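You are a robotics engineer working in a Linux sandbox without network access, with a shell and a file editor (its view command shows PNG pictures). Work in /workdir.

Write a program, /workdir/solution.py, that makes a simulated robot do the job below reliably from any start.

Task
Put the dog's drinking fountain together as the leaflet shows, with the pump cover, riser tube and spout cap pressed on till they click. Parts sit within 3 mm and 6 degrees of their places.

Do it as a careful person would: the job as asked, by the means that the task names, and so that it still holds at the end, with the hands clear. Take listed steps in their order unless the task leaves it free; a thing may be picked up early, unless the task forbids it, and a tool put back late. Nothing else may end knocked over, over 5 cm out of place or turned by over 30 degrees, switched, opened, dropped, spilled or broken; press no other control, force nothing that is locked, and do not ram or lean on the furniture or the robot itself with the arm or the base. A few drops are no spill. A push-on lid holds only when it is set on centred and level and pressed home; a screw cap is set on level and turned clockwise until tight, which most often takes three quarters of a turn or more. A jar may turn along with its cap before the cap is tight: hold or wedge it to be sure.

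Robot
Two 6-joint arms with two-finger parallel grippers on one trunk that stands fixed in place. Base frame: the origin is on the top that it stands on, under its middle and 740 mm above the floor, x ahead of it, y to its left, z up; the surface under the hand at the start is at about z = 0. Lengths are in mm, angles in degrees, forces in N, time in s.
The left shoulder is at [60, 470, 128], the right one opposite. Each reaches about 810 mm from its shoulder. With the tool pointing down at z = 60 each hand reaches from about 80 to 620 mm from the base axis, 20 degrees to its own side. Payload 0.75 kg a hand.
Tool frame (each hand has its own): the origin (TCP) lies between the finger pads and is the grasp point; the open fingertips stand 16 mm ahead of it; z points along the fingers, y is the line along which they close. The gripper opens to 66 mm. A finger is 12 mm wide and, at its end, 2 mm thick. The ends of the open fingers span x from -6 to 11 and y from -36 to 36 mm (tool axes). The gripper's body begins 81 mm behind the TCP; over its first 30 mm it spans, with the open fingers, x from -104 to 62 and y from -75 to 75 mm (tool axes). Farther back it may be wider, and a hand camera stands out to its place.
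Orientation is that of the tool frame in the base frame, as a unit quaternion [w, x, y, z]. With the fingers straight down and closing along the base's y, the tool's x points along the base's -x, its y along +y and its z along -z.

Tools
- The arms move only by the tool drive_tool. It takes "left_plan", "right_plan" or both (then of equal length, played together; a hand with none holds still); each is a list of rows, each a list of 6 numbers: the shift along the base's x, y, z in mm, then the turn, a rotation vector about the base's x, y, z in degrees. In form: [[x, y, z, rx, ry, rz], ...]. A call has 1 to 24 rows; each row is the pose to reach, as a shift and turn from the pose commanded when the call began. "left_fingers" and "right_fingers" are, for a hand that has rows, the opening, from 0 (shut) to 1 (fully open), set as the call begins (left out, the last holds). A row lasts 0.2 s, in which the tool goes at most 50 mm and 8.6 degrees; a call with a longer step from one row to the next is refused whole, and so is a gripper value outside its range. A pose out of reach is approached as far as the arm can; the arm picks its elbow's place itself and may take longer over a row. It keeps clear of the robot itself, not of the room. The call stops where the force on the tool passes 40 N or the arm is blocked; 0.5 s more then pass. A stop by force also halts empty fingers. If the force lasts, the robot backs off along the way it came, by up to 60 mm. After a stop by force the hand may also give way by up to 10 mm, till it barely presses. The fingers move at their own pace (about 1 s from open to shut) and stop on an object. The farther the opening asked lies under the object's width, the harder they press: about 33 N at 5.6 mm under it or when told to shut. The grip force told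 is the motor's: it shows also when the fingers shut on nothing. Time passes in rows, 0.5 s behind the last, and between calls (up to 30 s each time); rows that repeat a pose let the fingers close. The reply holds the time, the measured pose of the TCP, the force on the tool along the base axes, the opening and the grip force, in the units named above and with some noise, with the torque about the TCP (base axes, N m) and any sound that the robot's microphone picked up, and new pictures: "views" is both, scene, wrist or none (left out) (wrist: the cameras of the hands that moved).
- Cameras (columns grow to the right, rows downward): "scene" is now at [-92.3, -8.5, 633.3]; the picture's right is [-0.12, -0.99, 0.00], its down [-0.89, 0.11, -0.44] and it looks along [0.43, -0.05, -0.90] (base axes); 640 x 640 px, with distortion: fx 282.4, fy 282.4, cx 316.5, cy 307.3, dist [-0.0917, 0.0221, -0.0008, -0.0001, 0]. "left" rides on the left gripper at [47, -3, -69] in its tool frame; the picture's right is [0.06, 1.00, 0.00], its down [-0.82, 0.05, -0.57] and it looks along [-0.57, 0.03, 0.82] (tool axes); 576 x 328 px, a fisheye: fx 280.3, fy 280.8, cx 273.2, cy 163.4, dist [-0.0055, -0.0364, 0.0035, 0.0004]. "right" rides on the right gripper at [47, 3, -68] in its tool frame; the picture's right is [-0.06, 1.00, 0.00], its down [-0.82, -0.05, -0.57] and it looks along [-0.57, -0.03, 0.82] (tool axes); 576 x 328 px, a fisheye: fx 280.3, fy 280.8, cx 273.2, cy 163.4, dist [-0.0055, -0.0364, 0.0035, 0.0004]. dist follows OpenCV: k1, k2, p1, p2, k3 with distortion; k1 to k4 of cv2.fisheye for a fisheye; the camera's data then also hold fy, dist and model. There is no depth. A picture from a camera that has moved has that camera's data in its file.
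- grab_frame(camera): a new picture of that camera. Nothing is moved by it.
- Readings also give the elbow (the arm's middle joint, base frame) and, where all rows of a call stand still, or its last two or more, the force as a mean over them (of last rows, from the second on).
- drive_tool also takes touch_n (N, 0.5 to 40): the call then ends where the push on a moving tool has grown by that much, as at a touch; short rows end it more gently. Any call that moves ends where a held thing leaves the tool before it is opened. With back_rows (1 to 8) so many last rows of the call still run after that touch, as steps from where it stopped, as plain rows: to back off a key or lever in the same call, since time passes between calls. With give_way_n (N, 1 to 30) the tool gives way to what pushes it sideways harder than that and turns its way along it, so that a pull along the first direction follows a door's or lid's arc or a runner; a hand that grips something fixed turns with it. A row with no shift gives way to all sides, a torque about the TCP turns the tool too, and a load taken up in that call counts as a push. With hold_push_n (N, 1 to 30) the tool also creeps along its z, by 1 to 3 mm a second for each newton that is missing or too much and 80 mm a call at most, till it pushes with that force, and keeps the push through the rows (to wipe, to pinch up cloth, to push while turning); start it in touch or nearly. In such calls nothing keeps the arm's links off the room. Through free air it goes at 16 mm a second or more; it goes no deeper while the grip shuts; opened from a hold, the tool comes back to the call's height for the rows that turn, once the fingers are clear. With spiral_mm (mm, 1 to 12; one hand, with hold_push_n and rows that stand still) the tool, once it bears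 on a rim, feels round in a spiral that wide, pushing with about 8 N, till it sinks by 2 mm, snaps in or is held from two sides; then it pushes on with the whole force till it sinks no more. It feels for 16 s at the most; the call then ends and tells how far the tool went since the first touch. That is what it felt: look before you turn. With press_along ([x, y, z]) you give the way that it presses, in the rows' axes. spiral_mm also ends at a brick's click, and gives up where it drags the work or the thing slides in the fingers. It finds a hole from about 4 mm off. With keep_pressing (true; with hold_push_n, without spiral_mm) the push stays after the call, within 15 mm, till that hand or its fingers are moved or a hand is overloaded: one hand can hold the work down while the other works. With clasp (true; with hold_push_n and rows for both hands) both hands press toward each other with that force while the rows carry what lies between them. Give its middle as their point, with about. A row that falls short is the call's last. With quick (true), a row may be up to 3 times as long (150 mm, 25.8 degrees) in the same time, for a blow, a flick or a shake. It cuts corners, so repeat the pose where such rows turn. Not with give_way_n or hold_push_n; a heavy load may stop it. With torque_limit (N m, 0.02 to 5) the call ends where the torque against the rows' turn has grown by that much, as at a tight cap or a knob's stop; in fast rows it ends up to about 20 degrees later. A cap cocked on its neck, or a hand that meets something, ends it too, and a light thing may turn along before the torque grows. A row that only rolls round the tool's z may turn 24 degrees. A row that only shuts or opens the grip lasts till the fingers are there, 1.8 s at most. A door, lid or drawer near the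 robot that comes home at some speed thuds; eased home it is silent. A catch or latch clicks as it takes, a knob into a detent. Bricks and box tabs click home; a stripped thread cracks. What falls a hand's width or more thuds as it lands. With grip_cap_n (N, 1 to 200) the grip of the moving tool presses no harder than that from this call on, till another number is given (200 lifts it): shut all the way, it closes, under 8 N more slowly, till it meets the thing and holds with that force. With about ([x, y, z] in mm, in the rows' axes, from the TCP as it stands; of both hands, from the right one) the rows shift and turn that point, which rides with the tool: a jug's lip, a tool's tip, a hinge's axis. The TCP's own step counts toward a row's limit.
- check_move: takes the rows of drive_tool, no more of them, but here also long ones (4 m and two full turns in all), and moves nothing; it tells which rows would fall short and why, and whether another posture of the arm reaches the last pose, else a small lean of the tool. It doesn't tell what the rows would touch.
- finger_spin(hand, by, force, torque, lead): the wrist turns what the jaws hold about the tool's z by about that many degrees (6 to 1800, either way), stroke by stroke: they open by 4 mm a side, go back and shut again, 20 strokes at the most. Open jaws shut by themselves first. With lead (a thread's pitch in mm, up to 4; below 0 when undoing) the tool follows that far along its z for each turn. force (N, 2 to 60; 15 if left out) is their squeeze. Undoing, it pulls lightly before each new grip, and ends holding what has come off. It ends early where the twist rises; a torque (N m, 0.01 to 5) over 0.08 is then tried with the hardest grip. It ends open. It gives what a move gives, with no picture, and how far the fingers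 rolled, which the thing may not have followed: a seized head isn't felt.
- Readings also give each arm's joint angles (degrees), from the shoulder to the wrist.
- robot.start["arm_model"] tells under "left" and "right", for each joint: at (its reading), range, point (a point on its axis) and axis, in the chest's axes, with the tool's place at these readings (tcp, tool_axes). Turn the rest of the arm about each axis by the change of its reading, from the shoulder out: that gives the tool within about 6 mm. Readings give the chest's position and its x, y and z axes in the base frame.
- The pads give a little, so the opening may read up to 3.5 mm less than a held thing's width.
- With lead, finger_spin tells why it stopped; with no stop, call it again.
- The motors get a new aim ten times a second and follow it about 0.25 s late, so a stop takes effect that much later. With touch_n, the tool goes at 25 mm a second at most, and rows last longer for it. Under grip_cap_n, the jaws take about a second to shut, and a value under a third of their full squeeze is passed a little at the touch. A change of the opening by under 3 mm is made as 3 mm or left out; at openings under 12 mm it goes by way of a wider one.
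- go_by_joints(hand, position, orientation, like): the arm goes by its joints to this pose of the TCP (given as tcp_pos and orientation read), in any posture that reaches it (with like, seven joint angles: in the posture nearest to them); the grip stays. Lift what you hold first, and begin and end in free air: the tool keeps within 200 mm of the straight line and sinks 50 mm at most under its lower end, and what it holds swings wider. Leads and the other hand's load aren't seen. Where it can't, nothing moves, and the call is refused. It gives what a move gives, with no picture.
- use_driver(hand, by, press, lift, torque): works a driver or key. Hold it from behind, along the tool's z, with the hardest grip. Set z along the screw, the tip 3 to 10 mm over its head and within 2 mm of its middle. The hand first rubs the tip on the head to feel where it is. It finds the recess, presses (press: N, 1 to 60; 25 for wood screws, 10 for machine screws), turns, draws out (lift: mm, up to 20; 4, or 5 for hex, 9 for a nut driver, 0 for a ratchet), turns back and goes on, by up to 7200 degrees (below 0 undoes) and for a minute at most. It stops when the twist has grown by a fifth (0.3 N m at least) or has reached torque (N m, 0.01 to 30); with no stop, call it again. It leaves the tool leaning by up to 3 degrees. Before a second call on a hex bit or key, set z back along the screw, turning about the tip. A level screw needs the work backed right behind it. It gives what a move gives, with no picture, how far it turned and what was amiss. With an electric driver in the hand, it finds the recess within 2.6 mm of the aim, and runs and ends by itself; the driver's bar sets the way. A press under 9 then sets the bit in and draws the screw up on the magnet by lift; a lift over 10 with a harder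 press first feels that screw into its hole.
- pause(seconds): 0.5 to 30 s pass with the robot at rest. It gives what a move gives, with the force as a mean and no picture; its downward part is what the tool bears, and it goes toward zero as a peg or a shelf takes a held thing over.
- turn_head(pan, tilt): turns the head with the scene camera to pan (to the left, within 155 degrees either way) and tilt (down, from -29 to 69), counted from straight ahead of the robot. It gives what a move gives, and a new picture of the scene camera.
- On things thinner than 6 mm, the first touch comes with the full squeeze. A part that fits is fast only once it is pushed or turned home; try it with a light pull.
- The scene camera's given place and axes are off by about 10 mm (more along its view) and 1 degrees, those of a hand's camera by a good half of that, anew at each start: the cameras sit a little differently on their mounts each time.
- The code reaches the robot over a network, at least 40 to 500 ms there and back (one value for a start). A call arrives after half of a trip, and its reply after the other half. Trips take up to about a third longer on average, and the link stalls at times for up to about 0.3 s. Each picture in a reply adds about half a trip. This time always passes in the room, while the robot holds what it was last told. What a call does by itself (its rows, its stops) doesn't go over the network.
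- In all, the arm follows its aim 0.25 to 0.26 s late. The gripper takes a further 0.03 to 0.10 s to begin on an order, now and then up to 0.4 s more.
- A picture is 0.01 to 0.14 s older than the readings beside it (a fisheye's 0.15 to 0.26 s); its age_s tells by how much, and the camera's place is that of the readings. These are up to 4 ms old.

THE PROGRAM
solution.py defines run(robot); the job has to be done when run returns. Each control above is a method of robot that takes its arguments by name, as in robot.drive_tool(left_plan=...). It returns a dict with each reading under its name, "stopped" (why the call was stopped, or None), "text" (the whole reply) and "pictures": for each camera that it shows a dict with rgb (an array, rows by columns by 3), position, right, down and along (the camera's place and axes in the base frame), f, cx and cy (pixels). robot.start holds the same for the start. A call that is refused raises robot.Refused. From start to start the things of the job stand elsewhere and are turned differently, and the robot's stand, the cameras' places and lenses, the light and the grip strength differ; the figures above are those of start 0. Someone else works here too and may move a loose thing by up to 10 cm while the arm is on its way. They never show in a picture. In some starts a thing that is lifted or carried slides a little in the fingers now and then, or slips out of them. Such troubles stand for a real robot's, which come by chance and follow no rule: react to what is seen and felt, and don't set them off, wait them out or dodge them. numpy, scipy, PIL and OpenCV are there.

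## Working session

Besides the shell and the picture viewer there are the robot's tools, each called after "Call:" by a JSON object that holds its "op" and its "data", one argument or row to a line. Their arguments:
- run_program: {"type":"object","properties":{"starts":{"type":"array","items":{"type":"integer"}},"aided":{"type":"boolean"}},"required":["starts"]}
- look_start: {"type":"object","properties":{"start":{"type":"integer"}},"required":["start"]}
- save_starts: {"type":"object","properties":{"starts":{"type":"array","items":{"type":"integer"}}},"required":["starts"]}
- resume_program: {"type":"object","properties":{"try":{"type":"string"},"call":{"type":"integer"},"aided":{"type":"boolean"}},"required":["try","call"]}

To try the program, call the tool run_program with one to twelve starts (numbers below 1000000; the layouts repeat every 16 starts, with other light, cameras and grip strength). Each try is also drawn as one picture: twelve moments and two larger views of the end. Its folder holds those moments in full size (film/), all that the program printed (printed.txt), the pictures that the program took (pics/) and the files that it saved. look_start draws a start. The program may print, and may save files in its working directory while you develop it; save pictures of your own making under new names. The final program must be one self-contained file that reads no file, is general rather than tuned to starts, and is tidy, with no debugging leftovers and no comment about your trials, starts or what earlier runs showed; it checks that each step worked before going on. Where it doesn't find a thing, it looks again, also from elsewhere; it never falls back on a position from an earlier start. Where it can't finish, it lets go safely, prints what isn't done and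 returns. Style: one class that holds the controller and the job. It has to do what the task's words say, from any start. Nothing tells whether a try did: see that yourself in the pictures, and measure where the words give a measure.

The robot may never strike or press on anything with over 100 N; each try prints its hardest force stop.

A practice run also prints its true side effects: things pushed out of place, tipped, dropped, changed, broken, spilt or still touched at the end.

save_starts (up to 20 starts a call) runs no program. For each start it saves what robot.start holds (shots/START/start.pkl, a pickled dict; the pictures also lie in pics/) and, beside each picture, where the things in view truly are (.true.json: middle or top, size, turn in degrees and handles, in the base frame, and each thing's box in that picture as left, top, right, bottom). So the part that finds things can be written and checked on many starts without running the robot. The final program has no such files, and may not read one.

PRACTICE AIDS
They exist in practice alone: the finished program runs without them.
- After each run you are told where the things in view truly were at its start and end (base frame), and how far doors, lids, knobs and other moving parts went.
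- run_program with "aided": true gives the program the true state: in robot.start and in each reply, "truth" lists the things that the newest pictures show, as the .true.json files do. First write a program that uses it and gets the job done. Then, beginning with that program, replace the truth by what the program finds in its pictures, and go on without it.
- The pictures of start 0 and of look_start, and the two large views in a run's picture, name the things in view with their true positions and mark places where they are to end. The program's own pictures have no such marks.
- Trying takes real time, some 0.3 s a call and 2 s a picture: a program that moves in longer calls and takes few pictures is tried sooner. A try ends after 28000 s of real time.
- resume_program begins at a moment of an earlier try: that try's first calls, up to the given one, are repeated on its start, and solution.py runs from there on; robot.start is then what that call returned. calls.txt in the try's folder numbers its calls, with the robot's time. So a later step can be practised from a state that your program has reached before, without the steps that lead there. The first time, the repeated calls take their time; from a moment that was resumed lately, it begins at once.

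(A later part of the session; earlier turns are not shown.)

```bash
cd /workdir && grep -v "stops so far': '[0-9]*, the hardest at [0-9]* N'}$" runs/010_start8/mylog.txt | grep -v "!! drive_tool {'stops so far': '[0-9]*, the hardest at [0-9]* N'}" | awk -F']' '{n=substr($1,2)+0; if(n>=210) print}' | cut -c1-200 | grep -v "truth fountain pump\|truth pump imp" | head -260
```

```text
[210]      truth foam sleeve (331.0, -42.0, 62.0, 4)
[210] lower 41.0 [-1.8 -0.4 46.4] [-1.6, 2.7, 7.0]
[211]      truth foam sleeve (330.0, -42.0, 62.0, 4)
[211] lower 35.5 [-1.2 -1.2 40.5] [0.7, -2.3, 10.6]
[212]      truth foam sleeve (332.0, -42.0, 64.0, 4)
[212]      truth pump cover (337.0, -40.0, 47.0, 1)
[212] lower 30.0 [ 1.3 -0.9 37.3] [5.7, -10.3, 16.0]
[212] down [ 1.7 -1.3 37.3] [5.7, -10.3, 16.0]
[213]      truth foam sleeve (331.0, -43.0, 64.0, 6)
[213]      truth pump cover (337.0, -40.0, 47.0, 2)
[214]      truth foam sleeve (340.0, -39.0, 65.0, 5)
[214]      truth pump cover (344.0, -35.0, 45.0, 11)
[215]      truth foam sleeve (325.0, -47.0, 41.0, 36)
[215]      truth pump cover (335.0, -40.0, 47.0, 0)
[216]      truth foam sleeve (325.0, -47.0, 40.0, 36)
[216] placed False [0. 0. 0.]
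[216] plan riser tube right tilt 0.0 yaws 31 57 cost 0.0  [339.3 -42.1  64. ]
[231] grip [ 2.7  0.  52.4] 16.8
[232]      truth riser tube (478.0, -216.0, 21.0, 1)
[233] load support 0.88 share 0.52 shift [-0.3 -0.   1.6] lean [-0.6  0.1]
[234]      truth riser tube (480.0, -215.0, 135.0, 0)
[235]      truth riser tube (336.0, -37.0, 135.0, 1)
[236]      truth riser tube (336.0, -37.0, 98.0, 1)
[237]      truth foam sleeve (325.0, -47.0, 40.0, 37)
[237]      truth riser tube (336.0, -38.0, 97.0, 1)
[237] load support 0.93 share 0.52 shift [-0.2  0.   0.2] lean [0. 0.]
[238]      truth foam sleeve (325.0, -46.0, 39.0, 36)
[238]      truth riser tube (336.0, -38.0, 95.0, 0)
[238] near 14 [0.3 0.4 5.6]
[239]      truth foam sleeve (325.0, -47.0, 36.0, 36)
[239]      truth riser tube (337.0, -37.0, 90.0, 3)
[239] near 8 [1.  1.4 6.2]
[240]      truth foam sleeve (326.0, -48.0, 38.0, 29)
[240]      truth riser tube (337.0, -38.0, 88.0, 4)
[240] near 4 [1.3 0.4 6.1]
[241]      truth foam sleeve (326.0, -46.0, 38.0, 29)
[241]      truth riser tube (336.0, -40.0, 86.0, 3)
[241] near 2 [ 0.4 -1.1  0.1]
[242]      truth foam sleeve (327.0, -45.0, 37.0, 27)
[242]      truth riser tube (336.0, -41.0, 82.0, 6)
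[243]      truth foam sleeve (326.0, -45.0, 38.0, 27)
[243]      truth riser tube (335.0, -40.0, 84.0, 7)
[244]      truth foam sleeve (326.0, -44.0, 40.0, 24)
[244]      truth pump cover (334.0, -40.0, 47.0, 0)
[244]      truth riser tube (336.0, -39.0, 84.0, 7)
[245]      truth foam sleeve (327.0, -44.0, 41.0, 24)
[245]      truth riser tube (336.0, -39.0, 85.0, 7)
[246]      truth foam sleeve (327.0, -44.0, 40.0, 26)
[246]      truth riser tube (336.0, -40.0, 86.0, 7)
[247]      truth foam sleeve (326.0, -43.0, 37.0, 29)
[247]      truth pump cover (334.0, -39.0, 47.0, 1)
[247]      truth riser tube (334.0, -39.0, 87.0, 7)
[247] aimed [-1.6  0.6 16.2]
[248]      truth foam sleeve (327.0, -43.0, 39.0, 29)
[248]      truth pump cover (334.0, -40.0, 47.0, 0)
[248]      truth riser tube (333.0, -40.0, 92.0, 10)
[249]      truth foam sleeve (329.0, -42.0, 41.0, 24)
[249]      truth riser tube (334.0, -41.0, 89.0, 18)
[249] lower 11.25 [-0.1  0.4 16.8] [5.7, 7.7, 14.1]
[250]      truth foam sleeve (329.0, -42.0, 37.0, 25)
[250]      truth riser tube (333.0, -43.0, 83.0, 24)
[250] lower 6.5 [-0.7 -0.7  9.2] [3.7, 3.9, 14.6]
[251]      truth foam sleeve (329.0, -42.0, 34.0, 26)
[251]      truth riser tube (333.0, -43.0, 79.0, 26)
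[251] lower 1.75 [-0.8 -0.3  5.1] [5.0, 6.2, 15.4]
[252]      truth foam sleeve (329.0, -42.0, 33.0, 27)
[252]      truth riser tube (332.0, -42.0, 78.0, 27)
[252] lower -3.0 [-0.9  0.5  2.9] [5.5, 5.8, 17.8]
[253]      truth foam sleeve (328.0, -42.0, 32.0, 27)
[253]      truth riser tube (331.0, -43.0, 78.0, 28)
[253] press 5 [-1.8 -0.2  2.9] [ 0.5 -0.   0. ] [0.5, -0.9, 10.6]
[254]      truth foam sleeve (337.0, -38.0, 45.0, 18)
[254]      truth pump cover (342.0, -38.0, 46.0, 8)
[254]      truth riser tube (322.0, -50.0, 73.0, 59)
[254] press 10 [ -7.5  -1.4 -11.4] [-1.6  1.8  0.2] [0.7, 2.4, 4.5]
[255]      truth foam sleeve (332.0, -35.0, 42.0, 22)
[255]      truth pump cover (338.0, -36.0, 46.0, 5)
[255]      truth riser tube (313.0, -48.0, 66.0, 65)
[255] press 15 [-16.2   0.9 -21.8] [-1.5  2.2  1.2] [-0.5, 5.3, 20.3]
[256]   !! drive_tool {'stopped': 'stopped in row 2 (right hand): the force on the tool passed its limit at 40 N (the readings are from after the stop); the commanded pose is now the measured one', 's
[256]      truth foam sleeve (328.0, -34.0, 40.0, 26)
[256]      truth pump cover (335.0, -35.0, 47.0, 5)
[256]      truth riser tube (308.0, -47.0, 65.0, 66)
[256] press 20 [-20.6   2.3 -22.9] [-1.2  2.1  1. ] [-1.8, -3.8, 0.7]
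[257]   !! drive_tool {'stopped': 'stopped in row 3 (right hand): the force on the tool passed its limit at 40 N (the readings are from after the stop); the commanded pose is now the measured one', 's
[257]      truth foam sleeve (326.0, -33.0, 40.0, 28)
[257]      truth pump cover (333.0, -34.0, 46.0, 6)
[257]      truth riser tube (306.0, -46.0, 65.0, 65)
[257] press 25 [-22.6   3.6 -23.1] [-1.4  1.6  0.9] [-1.8, -1.9, 2.2]
[258]   !! drive_tool {'stopped': 'stopped in row 3 (right hand): the force on the tool passed its limit at 49 N (the readings are from after the stop); the commanded pose is now the measured one', 's
[258]      truth foam sleeve (325.0, -32.0, 38.0, 30)
[258]      truth pump cover (332.0, -34.0, 46.0, 8)
[258]      truth riser tube (304.0, -44.0, 64.0, 65)
[258] press 30 [-24.    4.8 -24.5] [-1.2  1.6  0.4] [-1.7, -4.4, 0.1]
[259]   !! drive_tool {'stopped': 'stopped in row 3 (right hand): the force on the tool passed its limit at 48 N (the readings are from after the stop); the commanded pose is now the measured one', 's
[259]      truth foam sleeve (325.0, -32.0, 38.0, 31)
[259]      truth pump cover (332.0, -34.0, 46.0, 7)
[259] press 35 [-24.2   4.6 -25. ] [-1.3  1.5  0.5] [-2.0, -3.5, 2.9]
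[260]      truth foam sleeve (324.0, -31.0, 38.0, 31)
[260]      truth pump cover (331.0, -33.0, 45.0, 9)
[260]      truth riser tube (303.0, -43.0, 64.0, 65)
[260] down [-25.8   5.3 -24.5] [1.8, 2.7, 10.1]
[261]      truth pump cover (331.0, -32.0, 45.0, 9)
[262]      truth foam sleeve (328.0, -35.0, 40.0, 26)
[262]      truth pump cover (334.0, -37.0, 47.0, 4)
[262]      truth riser tube (296.0, -39.0, 66.0, 77)
[263]      truth foam sleeve (330.0, -39.0, 41.0, 23)
[263]      truth pump cover (336.0, -40.0, 47.0, 0)
[263]      truth riser tube (279.0, -21.0, 5.0, 159)
[264] placed False [0. 0. 0.]
[264] plan filter tray left tilt 15.0 yaws -19 -61 cost 2.5  [339.4 -42.1  74.7]
[283]      truth filter tray (530.0, 311.0, 0.0, 0)
[283] grip [ 5.4  1.  28.9] 30.9
[284]      truth filter tray (529.0, 310.0, 20.0, 1)
[285]      truth filter tray (529.0, 310.0, 21.0, 0)
[285] load support 0.98 share 0.44 shift [-0.1  0.   0. ] lean [-0.2 -0. ]
[286]      truth filter tray (533.0, 309.0, 163.0, 1)
[287]      truth filter tray (369.0, -19.0, 171.0, 1)
[288]      truth filter tray (340.0, -43.0, 169.0, 1)
[289]      truth filter tray (335.0, -42.0, 140.0, 2)
[290]      truth filter tray (335.0, -42.0, 141.0, 2)
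[290] load support 0.94 share 0.44 shift [ 0.  0. -0.] lean [0. 0.]
[291]      truth filter tray (335.0, -41.0, 152.0, 0)
[291] near 14 [-0.   0.6  0.9]
[292]      truth filter tray (335.0, -41.0, 144.0, 0)
[292] near 8 [ 0.   0.2 -0.6]
[293]      truth filter tray (335.0, -41.0, 140.0, 0)
[293] near 4 [ 0.  -0.2 -0.8]
[294]      truth filter tray (334.0, -40.0, 138.0, 0)
[294] near 2 [-1.   1.2 -0.7]
[295]      truth filter tray (335.0, -41.0, 139.0, 0)
[296]      truth filter tray (334.0, -41.0, 146.0, 1)
[297]      truth filter tray (334.0, -40.0, 139.0, 0)
[298]      truth filter tray (334.0, -41.0, 133.0, 1)
[299]      truth filter tray (336.0, -40.0, 132.0, 1)
[300]      truth filter tray (335.0, -41.0, 133.0, 1)
[300] aimed [-0.2  0.5 59.9]
[302]      truth filter tray (336.0, -42.0, 134.0, 0)
[302] lower 59.33 [ 0.9 -0.8 59.7] [13.5, -22.4, 3.2]
[303]      truth filter tray (335.0, -41.0, 128.0, 0)
[303] lower 53.67 [ 0.2  0.2 54.2] [13.3, -21.3, 3.7]
[304]      truth filter tray (335.0, -40.0, 122.0, 0)
[304] lower 48.0 [ 0.3  0.3 48.1] [12.6, -21.6, 3.8]
[305]      truth filter tray (335.0, -41.0, 117.0, 0)
[305] lower 42.33 [ 0.1  0.4 43.6] [12.2, -21.3, 3.0]
[306]      truth filter tray (336.0, -40.0, 109.0, 0)
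[306] lower 36.67 [ 0.6  0.6 35.4] [6.0, -12.2, 2.5]
[307]      truth filter tray (335.0, -40.0, 106.0, 0)
[307] lower 31.0 [-0.   0.6 32.6] [4.6, -6.4, 4.2]
[308]      truth filter tray (335.0, -39.0, 99.0, 0)
[308] lower 25.33 [-0.2  1.4 25.6] [3.3, -6.7, 2.6]
[309]      truth foam sleeve (330.0, -40.0, 42.0, 21)
[309]      truth filter tray (336.0, -40.0, 93.0, 1)
[309]      truth riser tube (280.0, -21.0, 5.0, 158)
[309] lower 19.67 [ 0.8  1.  20.1] [9.3, -14.9, 8.3]
[310]      truth foam sleeve (330.0, -40.0, 42.0, 20)
[310]      truth filter tray (336.0, -40.0, 89.0, 2)
[310] lower 14.0 [ 0.5  0.9 19. ] [6.2, -10.9, 11.5]
[311]      truth foam sleeve (330.0, -40.0, 43.0, 19)
[311]      truth filter tray (336.0, -40.0, 85.0, 3)
[311]      truth pump cover (335.0, -40.0, 47.0, 0)
[311] lower 8.33 [ 0.   1.2 18.5] [5.4, -9.0, 13.5]
[311] down [ 0.4  0.6 18.6] [5.4, -9.0, 13.5]
[312]      truth foam sleeve (330.0, -39.0, 43.0, 19)
[312]      truth filter tray (336.0, -40.0, 82.0, 5)
[313]      truth filter tray (335.0, -39.0, 69.0, 10)
[313]      truth pump cover (335.0, -41.0, 47.0, 0)
[314]      truth foam sleeve (331.0, -39.0, 43.0, 19)
[314]      truth filter tray (335.0, -40.0, 68.0, 10)
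[314]      truth riser tube (280.0, -20.0, 5.0, 158)
[315] placed False [0. 0. 0.]
[315] pockets 99.25 116.69 1.27
[315] plan carbon filter right tilt 0.0 yaws 118 101 cost 1.69  [330.4  12.4  77.7]
[332]      truth carbon filter (168.0, 42.0, 0.0, 0)
[332] grip [ 3.2  1.2 23.2] 50.1
[333]      truth carbon filter (168.0, 41.0, 17.0, 1)
[334]      truth carbon filter (499.0, -100.0, 0.0, 0)
[334] load support 0.93 share 0.82 shift [ 0.2 -0.1  0.8] lean [-0.3  0.4]
[335]      truth carbon filter (169.0, 44.0, 152.0, 0)
[336]      truth carbon filter (326.0, 18.0, 119.0, 0)
[337]      truth foam sleeve (331.0, -39.0, 44.0, 19)
[337]      truth filter tray (335.0, -39.0, 68.0, 10)
[337]      truth carbon filter (325.0, 16.0, 93.0, 1)
[338]      truth carbon filter (499.0, -100.0, 0.0, 0)
[338]      truth carbon filter (325.0, 15.0, 94.0, 1)
[338] load support 0.9 share 0.82 shift [-0. -0.  0.] lean [-0.1 -0.2]
[339]      truth carbon filter (326.0, 15.0, 97.0, 0)
[339] near 14 [ 0.   0.1 -1.8]
[340]      truth carbon filter (326.0, 15.0, 93.0, 0)
[340] near 8 [ 0.4 -0.3  0.9]
[341]      truth foam sleeve (331.0, -39.0, 43.0, 19)
[341]      truth filter tray (335.0, -38.0, 71.0, 10)
[341]      truth carbon filter (499.0, -100.0, 0.0, 0)
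[341]      truth carbon filter (326.0, 15.0, 89.0, 1)
[341] near 4 [ 0.  -0.2  0.9]
[342]      truth foam sleeve (331.0, -39.0, 42.0, 20)
[342]      truth filter tray (335.0, -38.0, 70.0, 10)
[342]      truth carbon filter (325.0, 16.0, 89.0, 1)
[342]      truth riser tube (280.0, -20.0, 6.0, 158)
[342] near 2 [-1.2  0.6  2.2]
[343]      truth carbon filter (325.0, 17.0, 88.0, 0)
[343]      truth riser tube (281.0, -20.0, 6.0, 158)
[344]      truth filter tray (335.0, -38.0, 70.0, 9)
[344]      truth carbon filter (499.0, -100.0, 0.0, 0)
[344]      truth carbon filter (326.0, 16.0, 88.0, 1)
[344]      truth riser tube (281.0, -19.0, 6.0, 157)
[345]      truth filter tray (336.0, -39.0, 70.0, 9)
[345]      truth carbon filter (326.0, 16.0, 87.0, 1)
[346]      truth foam sleeve (331.0, -39.0, 43.0, 19)
[346]      truth filter tray (336.0, -39.0, 71.0, 10)
[346]      truth carbon filter (326.0, 15.0, 87.0, 2)
[346]      truth riser tube (281.0, -18.0, 6.0, 156)
[346] aimed [-0.3 -0.1 11.4]
[347]      truth carbon filter (499.0, -100.0, 0.0, 0)
[347]      truth riser tube (309.0, 1.0, 4.0, 90)
[348]      truth foam sleeve (331.0, -39.0, 44.0, 18)
[348] lower 5.67 [-0.1 -0.  11.3] [6.9, 14.2, 19.6]
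[349]      truth foam sleeve (330.0, -38.0, 45.0, 17)
[349]      truth filter tray (336.0, -40.0, 71.0, 10)
[349] lower 1.33 [-0.  -0.2 11. ] [4.4, 12.1, 22.6]
[349] down [ 0.2  0.1 10.9] [4.4, 12.1, 22.6]
[350]      truth filter tray (336.0, -39.0, 71.0, 9)
[350]      truth carbon filter (326.0, 15.0, 86.0, 2)
[351]      truth foam sleeve (331.0, -38.0, 43.0, 20)
[351]      truth filter tray (335.0, -38.0, 73.0, 10)
[351]      truth carbon filter (327.0, 16.0, 79.0, 10)
[352]      truth foam sleeve (332.0, -38.0, 44.0, 18)
[352]      truth filter tray (336.0, -41.0, 66.0, 11)
[352]      truth carbon filter (328.0, 13.0, 78.0, 11)
[352]      truth pump cover (335.0, -40.0, 47.0, 0)
[353]      truth foam sleeve (332.0, -38.0, 44.0, 17)
[353]      truth filter tray (336.0, -42.0, 65.0, 11)
[353]      truth carbon filter (499.0, -100.0, 0.0, 0)
[353] placed True [-0.3  2.1  1.6]
[353] plan carbon filter right tilt -10.0 yaws -60 102 cost 4.88  [348.1 -96.2  77.7]
[367]      truth carbon filter (499.0, -101.0, 0.0, 0)
[367] grip [ 0.9  0.2 21.6] 50.1
[368]      truth carbon filter (498.0, -102.0, 19.0, 1)
[368]      truth carbon filter (328.0, 13.0, 78.0, 11)
[369] load support 0.89 share 0.82 shift [-0.3 -0.1  0.5] lean [0.2 0.2]
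[370]      truth carbon filter (497.0, -104.0, 97.0, 0)
[371]      truth carbon filter (473.0, -163.0, 124.0, 5)
[373]      truth carbon filter (361.0, -105.0, 204.0, 4)
[373]      truth carbon filter (328.0, 13.0, 78.0, 11)
[374]      truth carbon filter (340.0, -100.0, 217.0, 3)
[375]      truth carbon filter (347.0, -87.0, 118.0, 1)
[376]      truth carbon filter (347.0, -87.0, 117.0, 1)
[376]      truth carbon filter (328.0, 13.0, 78.0, 11)
[376] load support 0.96 share 0.81 shift [-0.   0.   0.1] lean [0.4 0.1]
[377]      truth foam sleeve (336.0, -41.0, 16.0, 0)
[377]      truth filter tray (336.0, -41.0, 75.0, 0)
[377]      truth carbon filter (346.0, -90.0, 101.0, 0)
[377]      truth carbon filter (326.0, 13.0, 78.0, 0)
[377] near 14 [1.6 3.3 1.5]
[378]      truth carbon filter (345.0, -94.0, 90.0, 1)
[378] near 8 [ 0.9 -0.3 -2.9]
[379]      truth carbon filter (345.0, -94.0, 86.0, 1)
[379] near 4 [ 0.8 -0.5 -3. ]
[380]      truth carbon filter (344.0, -93.0, 85.0, 1)
[380]      truth carbon filter (326.0, 13.0, 78.0, 0)
```

View /workdir/runs/010_start8/film.png

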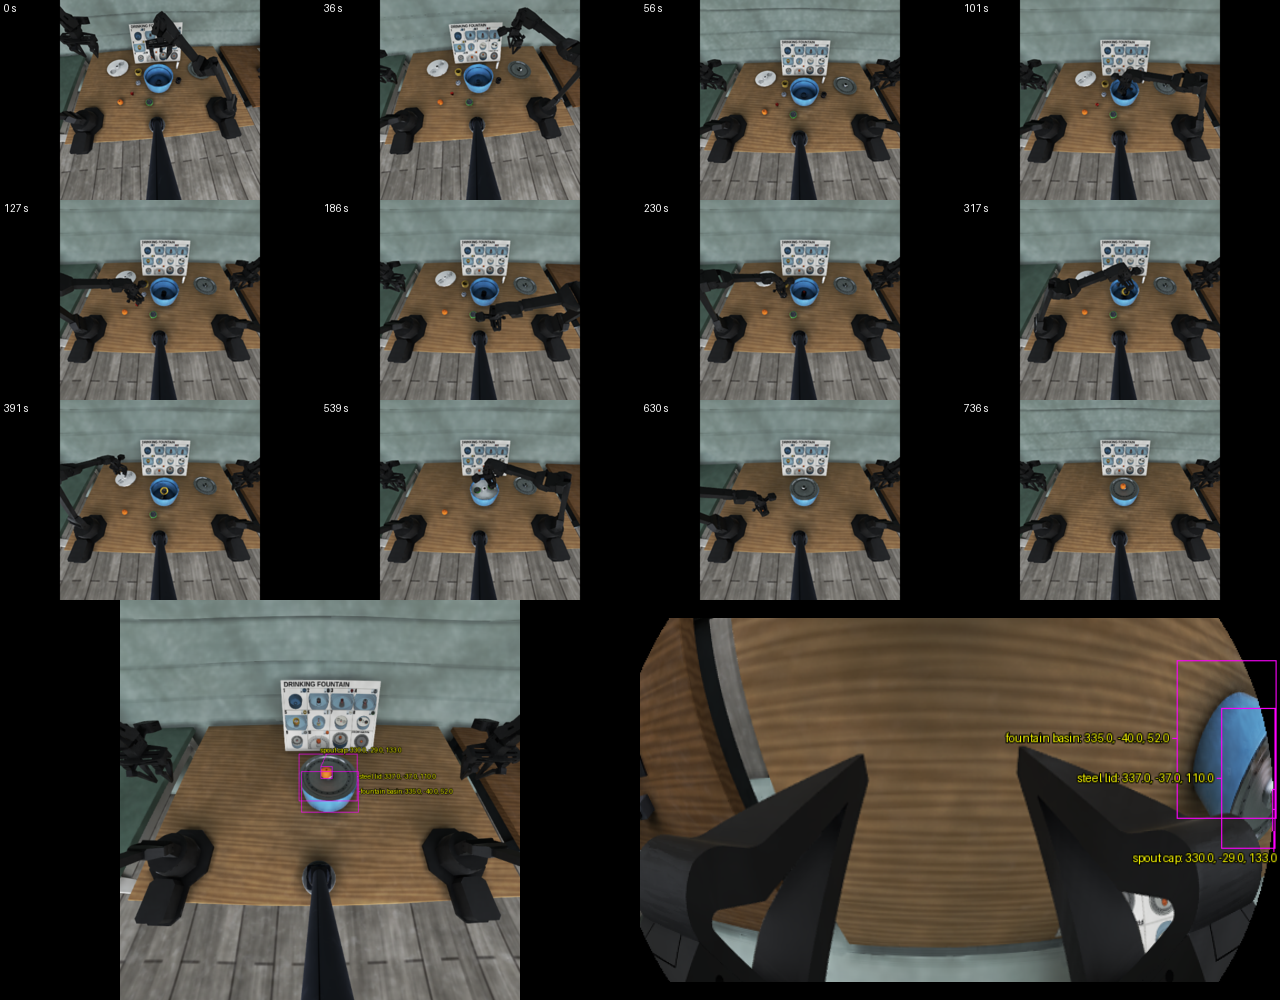

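```bash
cd /workdir && grep -v "!! [a-z_]* {'stops so far': '[0-9]*, the hardest at [0-9]* N'}" runs/010_start8/mylog.txt | awk -F']' '{n=substr($1,2)+0; if(n>=381) print}' | cut -c1-170 | grep -v "truth fountain pump\|truth pump imp\|499.0, -100\|326.0, 13.0, 78" | head -170; ls runs/010_start8/pics | head -150 | tr '\n' ' '
```

```text
[381]      truth filter tray (336.0, -40.0, 75.0, 0)
[381]      truth carbon filter (344.0, -93.0, 84.0, 1)
[382]      truth carbon filter (344.0, -93.0, 89.0, 1)
[383]      truth carbon filter (345.0, -93.0, 90.0, 1)
[384]      truth carbon filter (345.0, -93.0, 88.0, 0)
[385]      truth carbon filter (344.0, -94.0, 86.0, 1)
[386]      truth carbon filter (344.0, -94.0, 84.0, 1)
[386] aimed [-0.7 -0.3  6.9]
[388]      truth carbon filter (345.0, -93.0, 84.0, 0)
[388] lower 5.67 [0.6 0.3 6.7] [9.0, 13.8, 1.7]
[389]      truth filter tray (336.0, -39.0, 75.0, 0)
[389]      truth carbon filter (345.0, -93.0, 82.0, 0)
[389]      truth carbon filter (326.0, 14.0, 78.0, 0)
[389] lower 1.33 [0.7 0.8 5. ] [2.0, 2.7, 3.6]
[390]      truth carbon filter (346.0, -93.0, 81.0, 1)
[390] lower -3.0 [1.1 0.9 4. ] [2.8, 5.8, 15.5]
[390] down [1.3 1.1 3.9] [2.8, 5.8, 15.5]
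[391]      truth riser tube (310.0, 1.0, 4.0, 90)
[392]      truth filter tray (334.0, -41.0, 75.0, 0)
[392]      truth carbon filter (343.0, -95.0, 78.0, 0)
[392]      truth carbon filter (325.0, 13.0, 78.0, 0)
[394] placed True [-0.8 -1.1  0.7]
[394] plan steel lid right tilt 0.0 yaws 7 77 cost 0.08  [339.2 -41.9 101. ]
[407] grip [ 2.3  0.2 24.4] 41.1
[408]      truth steel lid (446.0, -418.0, 24.0, 0)
[409] load support 0.65 share 0.47 shift [-0.4  0.1  0.1] lean [-0.3 -0. ]
[410]      truth steel lid (438.0, -419.0, 149.0, 0)
[411]      truth steel lid (354.0, -75.0, 169.0, 1)
[412]      truth steel lid (329.0, -48.0, 167.0, 1)
[413]      truth steel lid (333.0, -38.0, 157.0, 1)
[414]      truth steel lid (334.0, -38.0, 157.0, 1)
[414] load support 0.62 share 0.46 shift [0.1 0.2 0.1] lean [0.1 0.1]
[415]      truth steel lid (335.0, -37.0, 149.0, 0)
[415] near 14 [-0.7  1.4 -0.2]
[416]      truth steel lid (336.0, -38.0, 141.0, 1)
[416] near 8 [-0.2  0.8 -2.4]
[417]      truth steel lid (338.0, -38.0, 141.0, 0)
[417] near 4 [2.2 0.2 1.6]
[418]      truth steel lid (337.0, -39.0, 134.0, 1)
[418] near 2 [ 1.6 -0.5 -2.5]
[419]      truth steel lid (335.0, -38.0, 138.0, 0)
[420]      truth steel lid (336.0, -37.0, 141.0, 0)
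[421]      truth steel lid (336.0, -37.0, 139.0, 0)
[422]      truth steel lid (335.0, -39.0, 136.0, 1)
[423]      truth steel lid (335.0, -39.0, 135.0, 1)
[424]      truth steel lid (336.0, -37.0, 138.0, 0)
[424] aimed [ 0.8  1.4 39.4]
[425]      truth steel lid (337.0, -37.0, 139.0, 0)
[426]      truth steel lid (336.0, -37.0, 135.0, 0)
[426] lower 33.75 [ 0.7  0.8 35.9] [8.9, 13.4, 4.2]
[427]      truth steel lid (336.0, -37.0, 126.0, 0)
[427] lower 28.5 [ 0.6  0.9 27.3] [9.3, 13.9, 2.1]
[428]      truth steel lid (336.0, -37.0, 124.0, 0)
[428] lower 23.25 [ 0.8  1.1 25.2] [8.7, 12.8, 1.9]
[429]      truth steel lid (337.0, -36.0, 121.0, 0)
[429] lower 18.0 [ 1.2  2.  21.6] [6.0, 11.6, 2.1]
[430]      truth steel lid (337.0, -36.0, 118.0, 0)
[430] lower 12.75 [ 1.3  1.8 19.1] [7.3, 10.3, 2.6]
[430] down [ 1.5  2.  19.1] [7.3, 10.3, 2.6]
[431]      truth steel lid (337.0, -37.0, 117.0, 0)
[432]      truth steel lid (337.0, -37.0, 100.0, 0)
[434] placed True [1.2 1.8 0.6]
[434] plan spout cap left tilt 0.0 yaws -58 -80 cost 4.02 relay [136.  48.   0.]
[457]      truth spout cap (189.0, 254.0, 0.0, 0)
[457] grip [ 1.7 -0.6 18.9] 36.8
[458]      truth spout cap (188.0, 252.0, 25.0, 0)
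[459]      truth spout cap (189.0, 252.0, 25.0, 0)
[459] load support 0.79 share 0.66 shift [ 0.6 -0.   0. ] lean [-0.3  0.2]
[460]      truth spout cap (190.0, 250.0, 45.0, 0)
[461]      truth spout cap (133.0, 48.0, 33.0, 1)
[462]      truth spout cap (132.0, 51.0, 17.0, 2)
[463] load support 0.79 share 0.66 shift [-0.   0.   0.1] lean [-0.  -0.1]
[464]      truth spout cap (132.0, 51.0, 0.0, 2)
[465]      truth spout cap (132.0, 49.0, 0.0, 0)
[465] lower 4.33 [-0.2  1.8  0.5] [2.5, -8.4, 6.1]
[466]      truth spout cap (132.0, 48.0, 0.0, 0)
[466] lower 0.67 [-0.2  0.8  0.4] [0.8, 0.5, 5.8]
[467]      truth spout cap (132.0, 47.0, 0.0, 0)
[467] lower -3.0 [ 0.  -0.8  0. ] [-0.6, 0.4, 21.9]
[470] plan spout cap right tilt 0.0 yaws 72 57 cost 0.02  [339. -42. 121.]
[496]      truth spout cap (133.0, 46.0, 0.0, 0)
[496] grip [ 2.2  1.7 18.8] 36.5
[497]      truth spout cap (133.0, 44.0, 21.0, 0)
[498]      truth spout cap (133.0, 45.0, 22.0, 0)
[498] load support 0.78 share 0.66 shift [-0.2 -0.   0.5] lean [-0.1 -0.1]
[499]      truth spout cap (131.0, 35.0, 154.0, 1)
[500]      truth spout cap (339.0, -40.0, 178.0, 1)
[501]      truth spout cap (337.0, -38.0, 165.0, 1)
[502]      truth spout cap (337.0, -38.0, 164.0, 1)
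[502] load support 0.77 share 0.67 shift [-0.1  0.   0. ] lean [ 0.1 -0. ]
[503]      truth spout cap (336.0, -38.0, 152.0, 0)
[503] near 14 [1.4 1.3 0.4]
[504]      truth spout cap (335.0, -39.0, 142.0, 0)
[504] near 8 [ 0.2  0.8 -3.2]
[505] near 4 [-0.   0.8  0.8]
[506]      truth spout cap (334.0, -40.0, 139.0, 0)
[506] near 2 [-0.6 -0.1  0.1]
[507]      truth spout cap (334.0, -40.0, 143.0, 0)
[508]      truth spout cap (335.0, -39.0, 141.0, 1)
[509]      truth spout cap (335.0, -40.0, 137.0, 0)
[510]      truth spout cap (334.0, -40.0, 138.0, 0)
[511]      truth spout cap (336.0, -40.0, 140.0, 0)
[512]      truth spout cap (336.0, -39.0, 139.0, 0)
[512] aimed [ 1.3  0.5 18.7]
[514]      truth spout cap (335.0, -39.0, 137.0, 0)
[514] lower 14.6 [-0.3  0.7 16.3] [5.3, 7.8, 0.1]
[515]      truth spout cap (336.0, -38.0, 133.0, 1)
[515] lower 10.2 [ 0.7  1.3 12.7] [0.8, 0.0, 3.6]
[516]      truth spout cap (335.0, -39.0, 128.0, 0)
[516] lower 5.8 [0.6 1.2 7.3] [1.4, 3.5, 5.3]
[517]      truth spout cap (336.0, -39.0, 124.0, 0)
[517] lower 1.4 [1.5 0.9 3.3] [7.0, 10.1, 3.9]
[518]      truth spout cap (337.0, -39.0, 120.0, 0)
[518] lower -3.0 [ 1.7  0.8 -0.6] [9.4, 14.9, 8.2]
[519]      truth riser tube (309.0, 1.0, 4.0, 90)
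[519]      truth spout cap (336.0, -40.0, 120.0, 0)
[519] press 5 [ 1.1  0.  -0.5] [ 0.3 -0.1 -0.3] [-7.1, -11.8, -0.2]
[520] press 10 [ 1.1  0.  -0.6] [ 0.2  0.  -0.3] [0.7, 0.9, 13.2]
[521] press 15 [ 1.1  0.1 -0.8] [ 0.   0.2 -0.3] [-4.8, -9.4, 16.0]
[522] press 20 [ 1.2  0.2 -2.5] [-0.1  0.4 -0.3] [2.0, 1.6, 27.2]
[523] press 25 [ 1.2  0.3 -2.6] [-0.1  0.4 -0.3] [4.1, 5.0, 37.9]
[524]   !! drive_tool {'stopped': 'stopped in row 2 (right hand): the force on the tool passed its limit at 41 N (the readings are from after the stop); the commanded pos
[524] press 30 [ 1.1 -0.1 -2.3] [-0.1  0.4 -0.3] [-4.6, -7.6, -2.7]
[525]      truth spout cap (335.0, -40.0, 120.0, 1)
[525] press 35 [ 0.7 -0.  -2.5] [-1.9  2.1 -0.4] [-4.8, -10.8, 21.9]
[526]      truth spout cap (334.0, -31.0, 144.0, 2)
[526] down [-1.8  9.1 22.6] [-6.0, -9.6, -6.1]
[527]      truth spout cap (334.0, -30.0, 144.0, 2)
[528]      truth spout cap (330.0, -29.0, 120.0, 0)
[530] placed False [0. 0. 0.]
[539] cpu 35.99 time 736.1
000_left.json 000_left.png 000_right.json 000_right.png 000_scene.json 000_scene.png 002_left.json 002_left.png 005_left.json 005_left.png 007_left.json 007_left.png 010_left.json 010_left.png 014_left.json 014_left.png 017_left.json 017_left.png 022_right.json 022_right.png 024_right.json 024_right.png 027_right.json 027_right.png 030_right.json 030_right.png 034_right.json 034_right.png 037_right.json 037_right.png 039_scene.json 039_scene.png 046_right.json 046_right.png 052_right.json 052_right.png 058_right.json 058_right.png 063_right.json 063_right.png 070_right.json 070_right.png 075_right.json 075_right.png 078_right.json 078_right.png 087_left.json 087_left.png 093_left.json 093_left.png 101_left.json 101_left.png 106_left.json 106_left.png 114_left.json 114_left.png 123_right.json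 123_right.png 135_right.json 135_right.png 139_right.json 139_right.png 143_right.json 143_right.png 149_right.json 149_right.png 155_right.json 155_right.png 159_right.json 159_right.png 166_left.json 166_left.png 174_left.json 174_left.png 177_left.json 177_left.png 182_left.json 182_left.png 193_left.json 193_left.png 206_left.json 206_left.png 210_left.json 210_left.png 215_left.json 215_left.png 223_left.json 223_left.png 226_left.json 226_left.png 230_left.json 230_left.png 242_left.json 242_left.png 247_left.json 247_left.png 251_left.json 251_left.png 258_right.json 258_right.png 266_right.json 266_right.png 269_right.json 269_right.png 273_right.json 273_right.png 285_right.json 285_right.png 299_right.json 299_right.png 302_right.json 302_right.png 310_left.json 310_left.png 319_left.json 319_left.png 324_left.json 324_left.png 330_left.json 330_left.png 341_left.json 341_left.png 353_left.json 353_left.png 356_left.json 356_left.png 365_right.json 365_right.png 373_right.json 373_right.png 376_right.json 376_right.png 380_right.json 380_right.png 390_right.json 390_right.png 393_right.json 393_right.png 396_right.json 396_right.png 403_right.json 403_right.png 410_right.json 410_right.png 413_right.json 413_right.png 420_right.json 420_right.png 432_right.json 432_right.png 
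```

```bash
cd /workdir && cat src/e_motion.py
```

```text
    # ---- moving

    def joints_to(self, hand, pose):
        """The joint readings at which the fingers truly have this pose."""
        joints = wanted = joints_for(hand, pose)
        for _ in range(5):
            joints = joints + wanted - joints_for(hand, true_tool_pose(hand, joints, self.errors[hand]))
        return joints

    def drive(self, hand, commands, **options):
        """Command joint angles, row by row.  Tell whether all rows were played."""
        path = [self.command[hand]]
        for joints in commands:
            start, end = tool_pose(hand, path[-1]), tool_pose(hand, joints)
            length = max(np.linalg.norm(end[0] - start[0]) / 44,
                         np.linalg.norm(turn_between(start[1], end[1])) / 7.2)
            path += list(np.linspace(path[-1], joints, int(length) + 2)[1:])
        for first in range(1, len(path), 18):
            start = tool_pose(hand, self.command[hand])
            positions, rotations = tool_pose(hand, np.array(path[first:first + 18]))
            rows = np.c_[positions - start[0], turn_between(start[1], rotations)]
            self.reply = self.robot.drive_tool(**{hand + "_plan": rows.tolist()}, **options)
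            self.readings.update(self.reply)
            if self.reply["stopped"] or any("out of reach" in key for key in self.reply):
                self.command[hand] = self.joints(hand)
                return False
            self.command[hand] = path[first:first + 18][-1]
        return True

    def follow(self, hand, path, free=True):
        """Go along joint readings, with each joint's command ahead by what friction takes."""
        before, commands = self.joints(hand), []
        lead = np.clip(self.command[hand] - before - self.sag[hand], -PLAY, PLAY)
        for joints in path:
            way = np.sign(joints - before) * (np.abs(joints - before) > 0.08 * PLAY + 0.02)
            lead = np.where(way != 0, way * np.maximum(way * lead, 0.6 * PLAY), lead)
            commands.append(joints + self.sag[hand] + lead)
            before = joints
        done = self.drive(hand, commands + commands[-1:] * (len(path) > 2))
        if done and free:
            lead = self.command[hand] - self.joints(hand) - self.sag[hand]
            self.sag[hand] = self.sag[hand] + lead - np.clip(lead, -PLAY, PLAY)
        return done

    def shares(self, start, end, pace):
        """How far along a move each row lies, eased at both ends."""
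        length = max(np.linalg.norm(end[0] - start[0]) / pace,
                     np.linalg.norm(turn_between(start[1], end[1])) * 6 / pace)
        even = np.linspace(0, 1, int(1.3 * length) + 2)[1:]
        return 0.4 * even + 0.6 * (1 - np.cos(np.pi * even)) / 2

    def line(self, hand, pose, pace=30.0, free=True):
        """Move the fingers straight to a pose, by at most pace a row."""
        start = self.tool(hand)
        shares = self.shares(start, pose, pace)[:, None]
        poses = (start[0] + shares * (pose[0] - start[0]),
                 turn(shares * turn_between(start[1], pose[1])) @ start[1])
        return self.follow(hand, self.joints_to(hand, poses), free)

    def swing(self, hand, pose):
        """Move to a pose with all joints turning evenly."""
        start, end = self.joints(hand), self.joints_to(hand, pose)
        pace = 40.0 if self.load[hand] is None else 28.0
        count = int(1.3 * max(np.abs(end - start).max() * 6,
                              np.linalg.norm(pose[0] - self.tool(hand)[0]) * 1.1) / pace) + 2
        even = np.linspace(0, 1, count)[1:, None]
        return self.follow(hand, start + (0.4 * even + 0.3 * (1 - np.cos(np.pi * even))) * (end - start))

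    def settle(self, hand, pose, point, across=0.5, upward=1.5, tries=6):
        """Creep until a point that rides with the tool is where the pose puts it."""
        for _ in range(tries):
            miss = compose(self.tool(hand), upright(point))[0] - compose(pose, upright(point))[0]
            if np.hypot(miss[0], miss[1]) < across and abs(miss[2]) < upward:
                break
            self.line(hand, pose)

    def set_fingers(self, hand, opening, force=200.0):
        """Open to a width, or shut with a force, standing still."""
        self.drive(hand, [self.command[hand]] * (2 if opening else 5), grip_cap_n=force,
                   **{hand + "_fingers": float(np.clip(opening / 66, 0, 1))})

    def look(self, hand):
        self.drive(hand, [self.command[hand]], views="wrist")
        return self.shot(hand, self.reply)

    def overview(self, pan=0.0, tilt=57.0):
        return self.shot("scene", self.robot.turn_head(pan=pan, tilt=tilt))

    # ---- planning

    def clearance(self, hand, joints, opening, load=None, over=None):
        """The least gap between arm and surroundings at each of these joint readings (n, 6).

        Things that stand under the place `over` are left out, except for the basin's wall.
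        """
        position, rotation = true_tool_pose(hand, joints, self.errors[hand])
        points = hand_points(opening)
        if load is not None:
            rim = spin(2, np.arange(0, 360, 15))[:, :, 0] * load.part.radius
            points = np.vstack([points, np.vstack([rim, rim / 2]) @ load.pose[1].T + load.pose[0]])
        points = position[:, None] + points @ rotation.swapaxes(1, 2)
        wrist = position - HAND * rotation[..., 2]
        elbow = SHOULDER[hand] + UPPER_ARM * (
            spin(2, joints[:, 0]) @ spin(1, joints[:, 1] + ELBOW_KINK - 90))[..., 0]
        forearm = wrist[:, None] + (elbow - wrist)[:, None] * np.linspace(0.15, 1, 6)[:, None]
        bulk = np.r_[np.zeros(points.shape[1]), np.full(6, 42.0)]
        points = np.concatenate([points, forearm], 1)
        rings = [(x, y, -1e3, radius + 5, top) for x, y, radius, top in COLUMNS]
        for thing in self.things:
            x, y, z = thing.position
            if thing.part is BASIN:
                rings += [(x, y, 99, BASIN.radius, BASIN.height), (x, y, 88, BASIN.radius, 75)]
            elif over is None or np.hypot(x - over[0], y - over[1]) > thing.part.radius:
                rings.append((x, y, -1e3, thing.part.radius, z + thing.part.height))
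        gap = np.full(points.shape[:2], np.inf) if self.leaflet is None else self.leaflet_distance(points) - 8
        for x, y, inner, outer, top in rings:
            radius = np.hypot(points[..., 0] - x, points[..., 1] - y)
            aside, above = np.maximum(radius - outer, inner - radius), points[..., 2] - top
            gap = np.minimum(gap, np.where((aside > 0) & (above > 0), np.hypot(aside, above),
                                           np.maximum(aside, above)))
        return (gap - bulk).min(1)

    def route(self, hand, start, goal, opening, load):
        """The lowest way from above one pose to above another: its clearance and its corners."""
        def gaps(origins, ends):
            path = np.linspace(origins, ends, 28, axis=-2)
            return self.clearance(hand, path.reshape(-1, 6), opening, load).reshape(-1, 28).min(1)

        best = -np.inf, None
        for height in np.arange(45.0 + (16.0 if load is None else load.pose[0][2]), 290, 15):
            corners = [self.highest(hand, pose, height) for pose in (start, goal)]
            first, last = [self.joints_to(hand, pose) for pose in corners]
            gap = gaps(first, last)[0]
            if gap > best[0] + 2:
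                best = gap, corners
            if gap > 22:
                return best
        corners = [self.highest(hand, pose, 230) for pose in (start, goal)]
        first, last = [self.joints_to(hand, pose) for pose in corners]
        random = np.random.default_rng(0)
        positions, rotations = true_tool_pose(hand, first + random.random((300, 1)) * (last - first),
                                              self.errors[hand])
        positions = np.c_[positions[:, :2] + random.normal(0, 110, (300, 2)), random.uniform(130, 290, 300)]
        rotations = spin(2, random.normal(0, 30, 300)) @ rotations
        vias = self.joints_to(hand, (positions, rotations))
        length = np.linalg.norm(vias - first, axis=1) + np.linalg.norm(vias - last, axis=1)
        for i in np.argsort(length):
            if within_range(vias[i]) and best[0] <= 22:
                gap = gaps(np.array([first, last]), vias[i]).min()
                if gap > best[0] + 1:
                    best = gap, [corners[0], (positions[i], rotations[i]), corners[1]]
        return best

    def highest(self, hand, pose, height):
        """The pose raised to this height, or as far towards it as the arm reaches."""
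        lifts = np.linspace(0, max(height - pose[0][2], 0), 24)
        poses = pose[0] + np.outer(lifts, UP), np.tile(pose[1], (24, 1, 1))
        reached = np.logical_and.accumulate(within_range(self.joints_to(hand, poses)))
        return raised(pose, lifts[max(reached.sum() - 1, 0)])

    def travel(self, hand, pose):
        """Go up, across and down to a pose."""
        other = HANDS[hand == "left"]
        if not self.parked[other]:
            self.parked[other] = True
            self.go_over(other, station(other, *PARKING))
        self.parked[hand] = False
        self.go_over(hand, pose)

    def go_over(self, hand, pose):
        gap, corners = self.route(hand, self.tool(hand), pose, self.opening(hand), self.load[hand])
        if gap < 4:
            raise RuntimeError(f"the {hand} hand has no clear way")
        done = corners[0][0][2] < self.tool(hand)[0][2] + 3 or self.line(hand, corners[0])
        for corner in corners[1:]:
            done = done and self.swing(hand, corner)
        if not (done and self.line(hand, pose)):
            raise RuntimeError(f"the {hand} hand was stopped on its way")

    def stances(self, hand, part, place, lift):
        """For each tilt of TILTS, the cost of the best way to hold a part at a place, and its yaw."""
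        turns, tilts = [grid.ravel() for grid in np.meshgrid(np.arange(-160.0, 161, 10), TILTS)]
        yaws = bearing(hand, place) + turns
        pose = grip_pose(part, place, yaws, tilts)
        joints = self.joints_to(hand, pose)
        usable = within_range(joints) & within_range(self.joints_to(hand, raised(pose, lift)))
        gap = np.full(len(yaws), -1.0)
        if usable.any():
            gap[usable] = self.clearance(hand, joints[usable], min(part.width + 24, 66), over=place)
        cost = np.where(gap > 5, np.maximum(22 - gap, 0) ** 2 / 25 + (turns / 70) ** 2, np.inf)
        cost = cost.reshape(len(TILTS), -1)
        return cost.min(1), yaws.reshape(cost.shape)[np.arange(len(TILTS)), cost.argmin(1)]

    def carry_plan(self, part, source, target, hands, most_tilt, lift):
        """The cheapest way to take a part from one place to another in one hand."""
        best = SimpleNamespace(cost=np.inf)
        for hand in hands:
            pick_cost, pick_yaw = self.stances(hand, part, source, lift_off(part))
            put_cost, put_yaw = self.stances(hand, part, target, lift)
            cost = np.where(np.abs(TILTS) <= most_tilt, pick_cost + put_cost + np.abs(TILTS) / 6, np.inf)
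            i = cost.argmin()
            if cost[i] < best.cost:
                best = SimpleNamespace(cost=cost[i], hand=hand, tilt=TILTS[i], pick_yaw=pick_yaw[i],
                                       put_yaw=put_yaw[i], target=target, relay=False)
        return best

    def plan(self, thing, step, seat):
        """How to bring a thing to its seat: directly, or first to a handier spot on the table."""
        part = thing.part
        lift = max(BASIN.height - step.seat, step.depth) + 14
        best = self.carry_plan(part, thing.position, seat, HANDS, step.tilt, lift)
        if best.cost < RELAY_COST:
            return best
        places = TABLE[::4, ::4].reshape(-1, 2)
        self.forget(thing)
        places = np.insert(places[self.standing_room(places, part, margin=14)], 2, 0, axis=1)
        roomy = sum(self.standing_room(places[:, :2], part, margin=margin) for margin in (25, 40, 55, 70))
        self.things.append(thing)
        far = np.array([np.linalg.norm(places - SHOULDER[hand], axis=1) for hand in HANDS])
        nearest = np.argmin([np.linalg.norm(thing.position - SHOULDER[hand]) for hand in HANDS])
        rank = (np.maximum(far[[nearest, 1]] - 470, 0).sum(0) / 15 - 1.5 * roomy
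                + np.linalg.norm(places - thing.position, axis=1) / 150)
        for _ in range(8):
            spot = places[rank.argmin()]
            rank[np.linalg.norm(places - spot, axis=1) < 35] = np.inf
            first = self.carry_plan(part, thing.position, spot, HANDS, 50, lift_off(part))
            self.forget(thing)
            first.cost += RELAY_COST + self.carry_plan(part, spot, seat, HANDS, step.tilt, lift).cost
            self.things.append(thing)
            if first.cost < best.cost:
                best, first.relay = first, True
        if not np.isfinite(best.cost):
            raise RuntimeError(f"no hand can take the {part.name} to its place")
        return best
```

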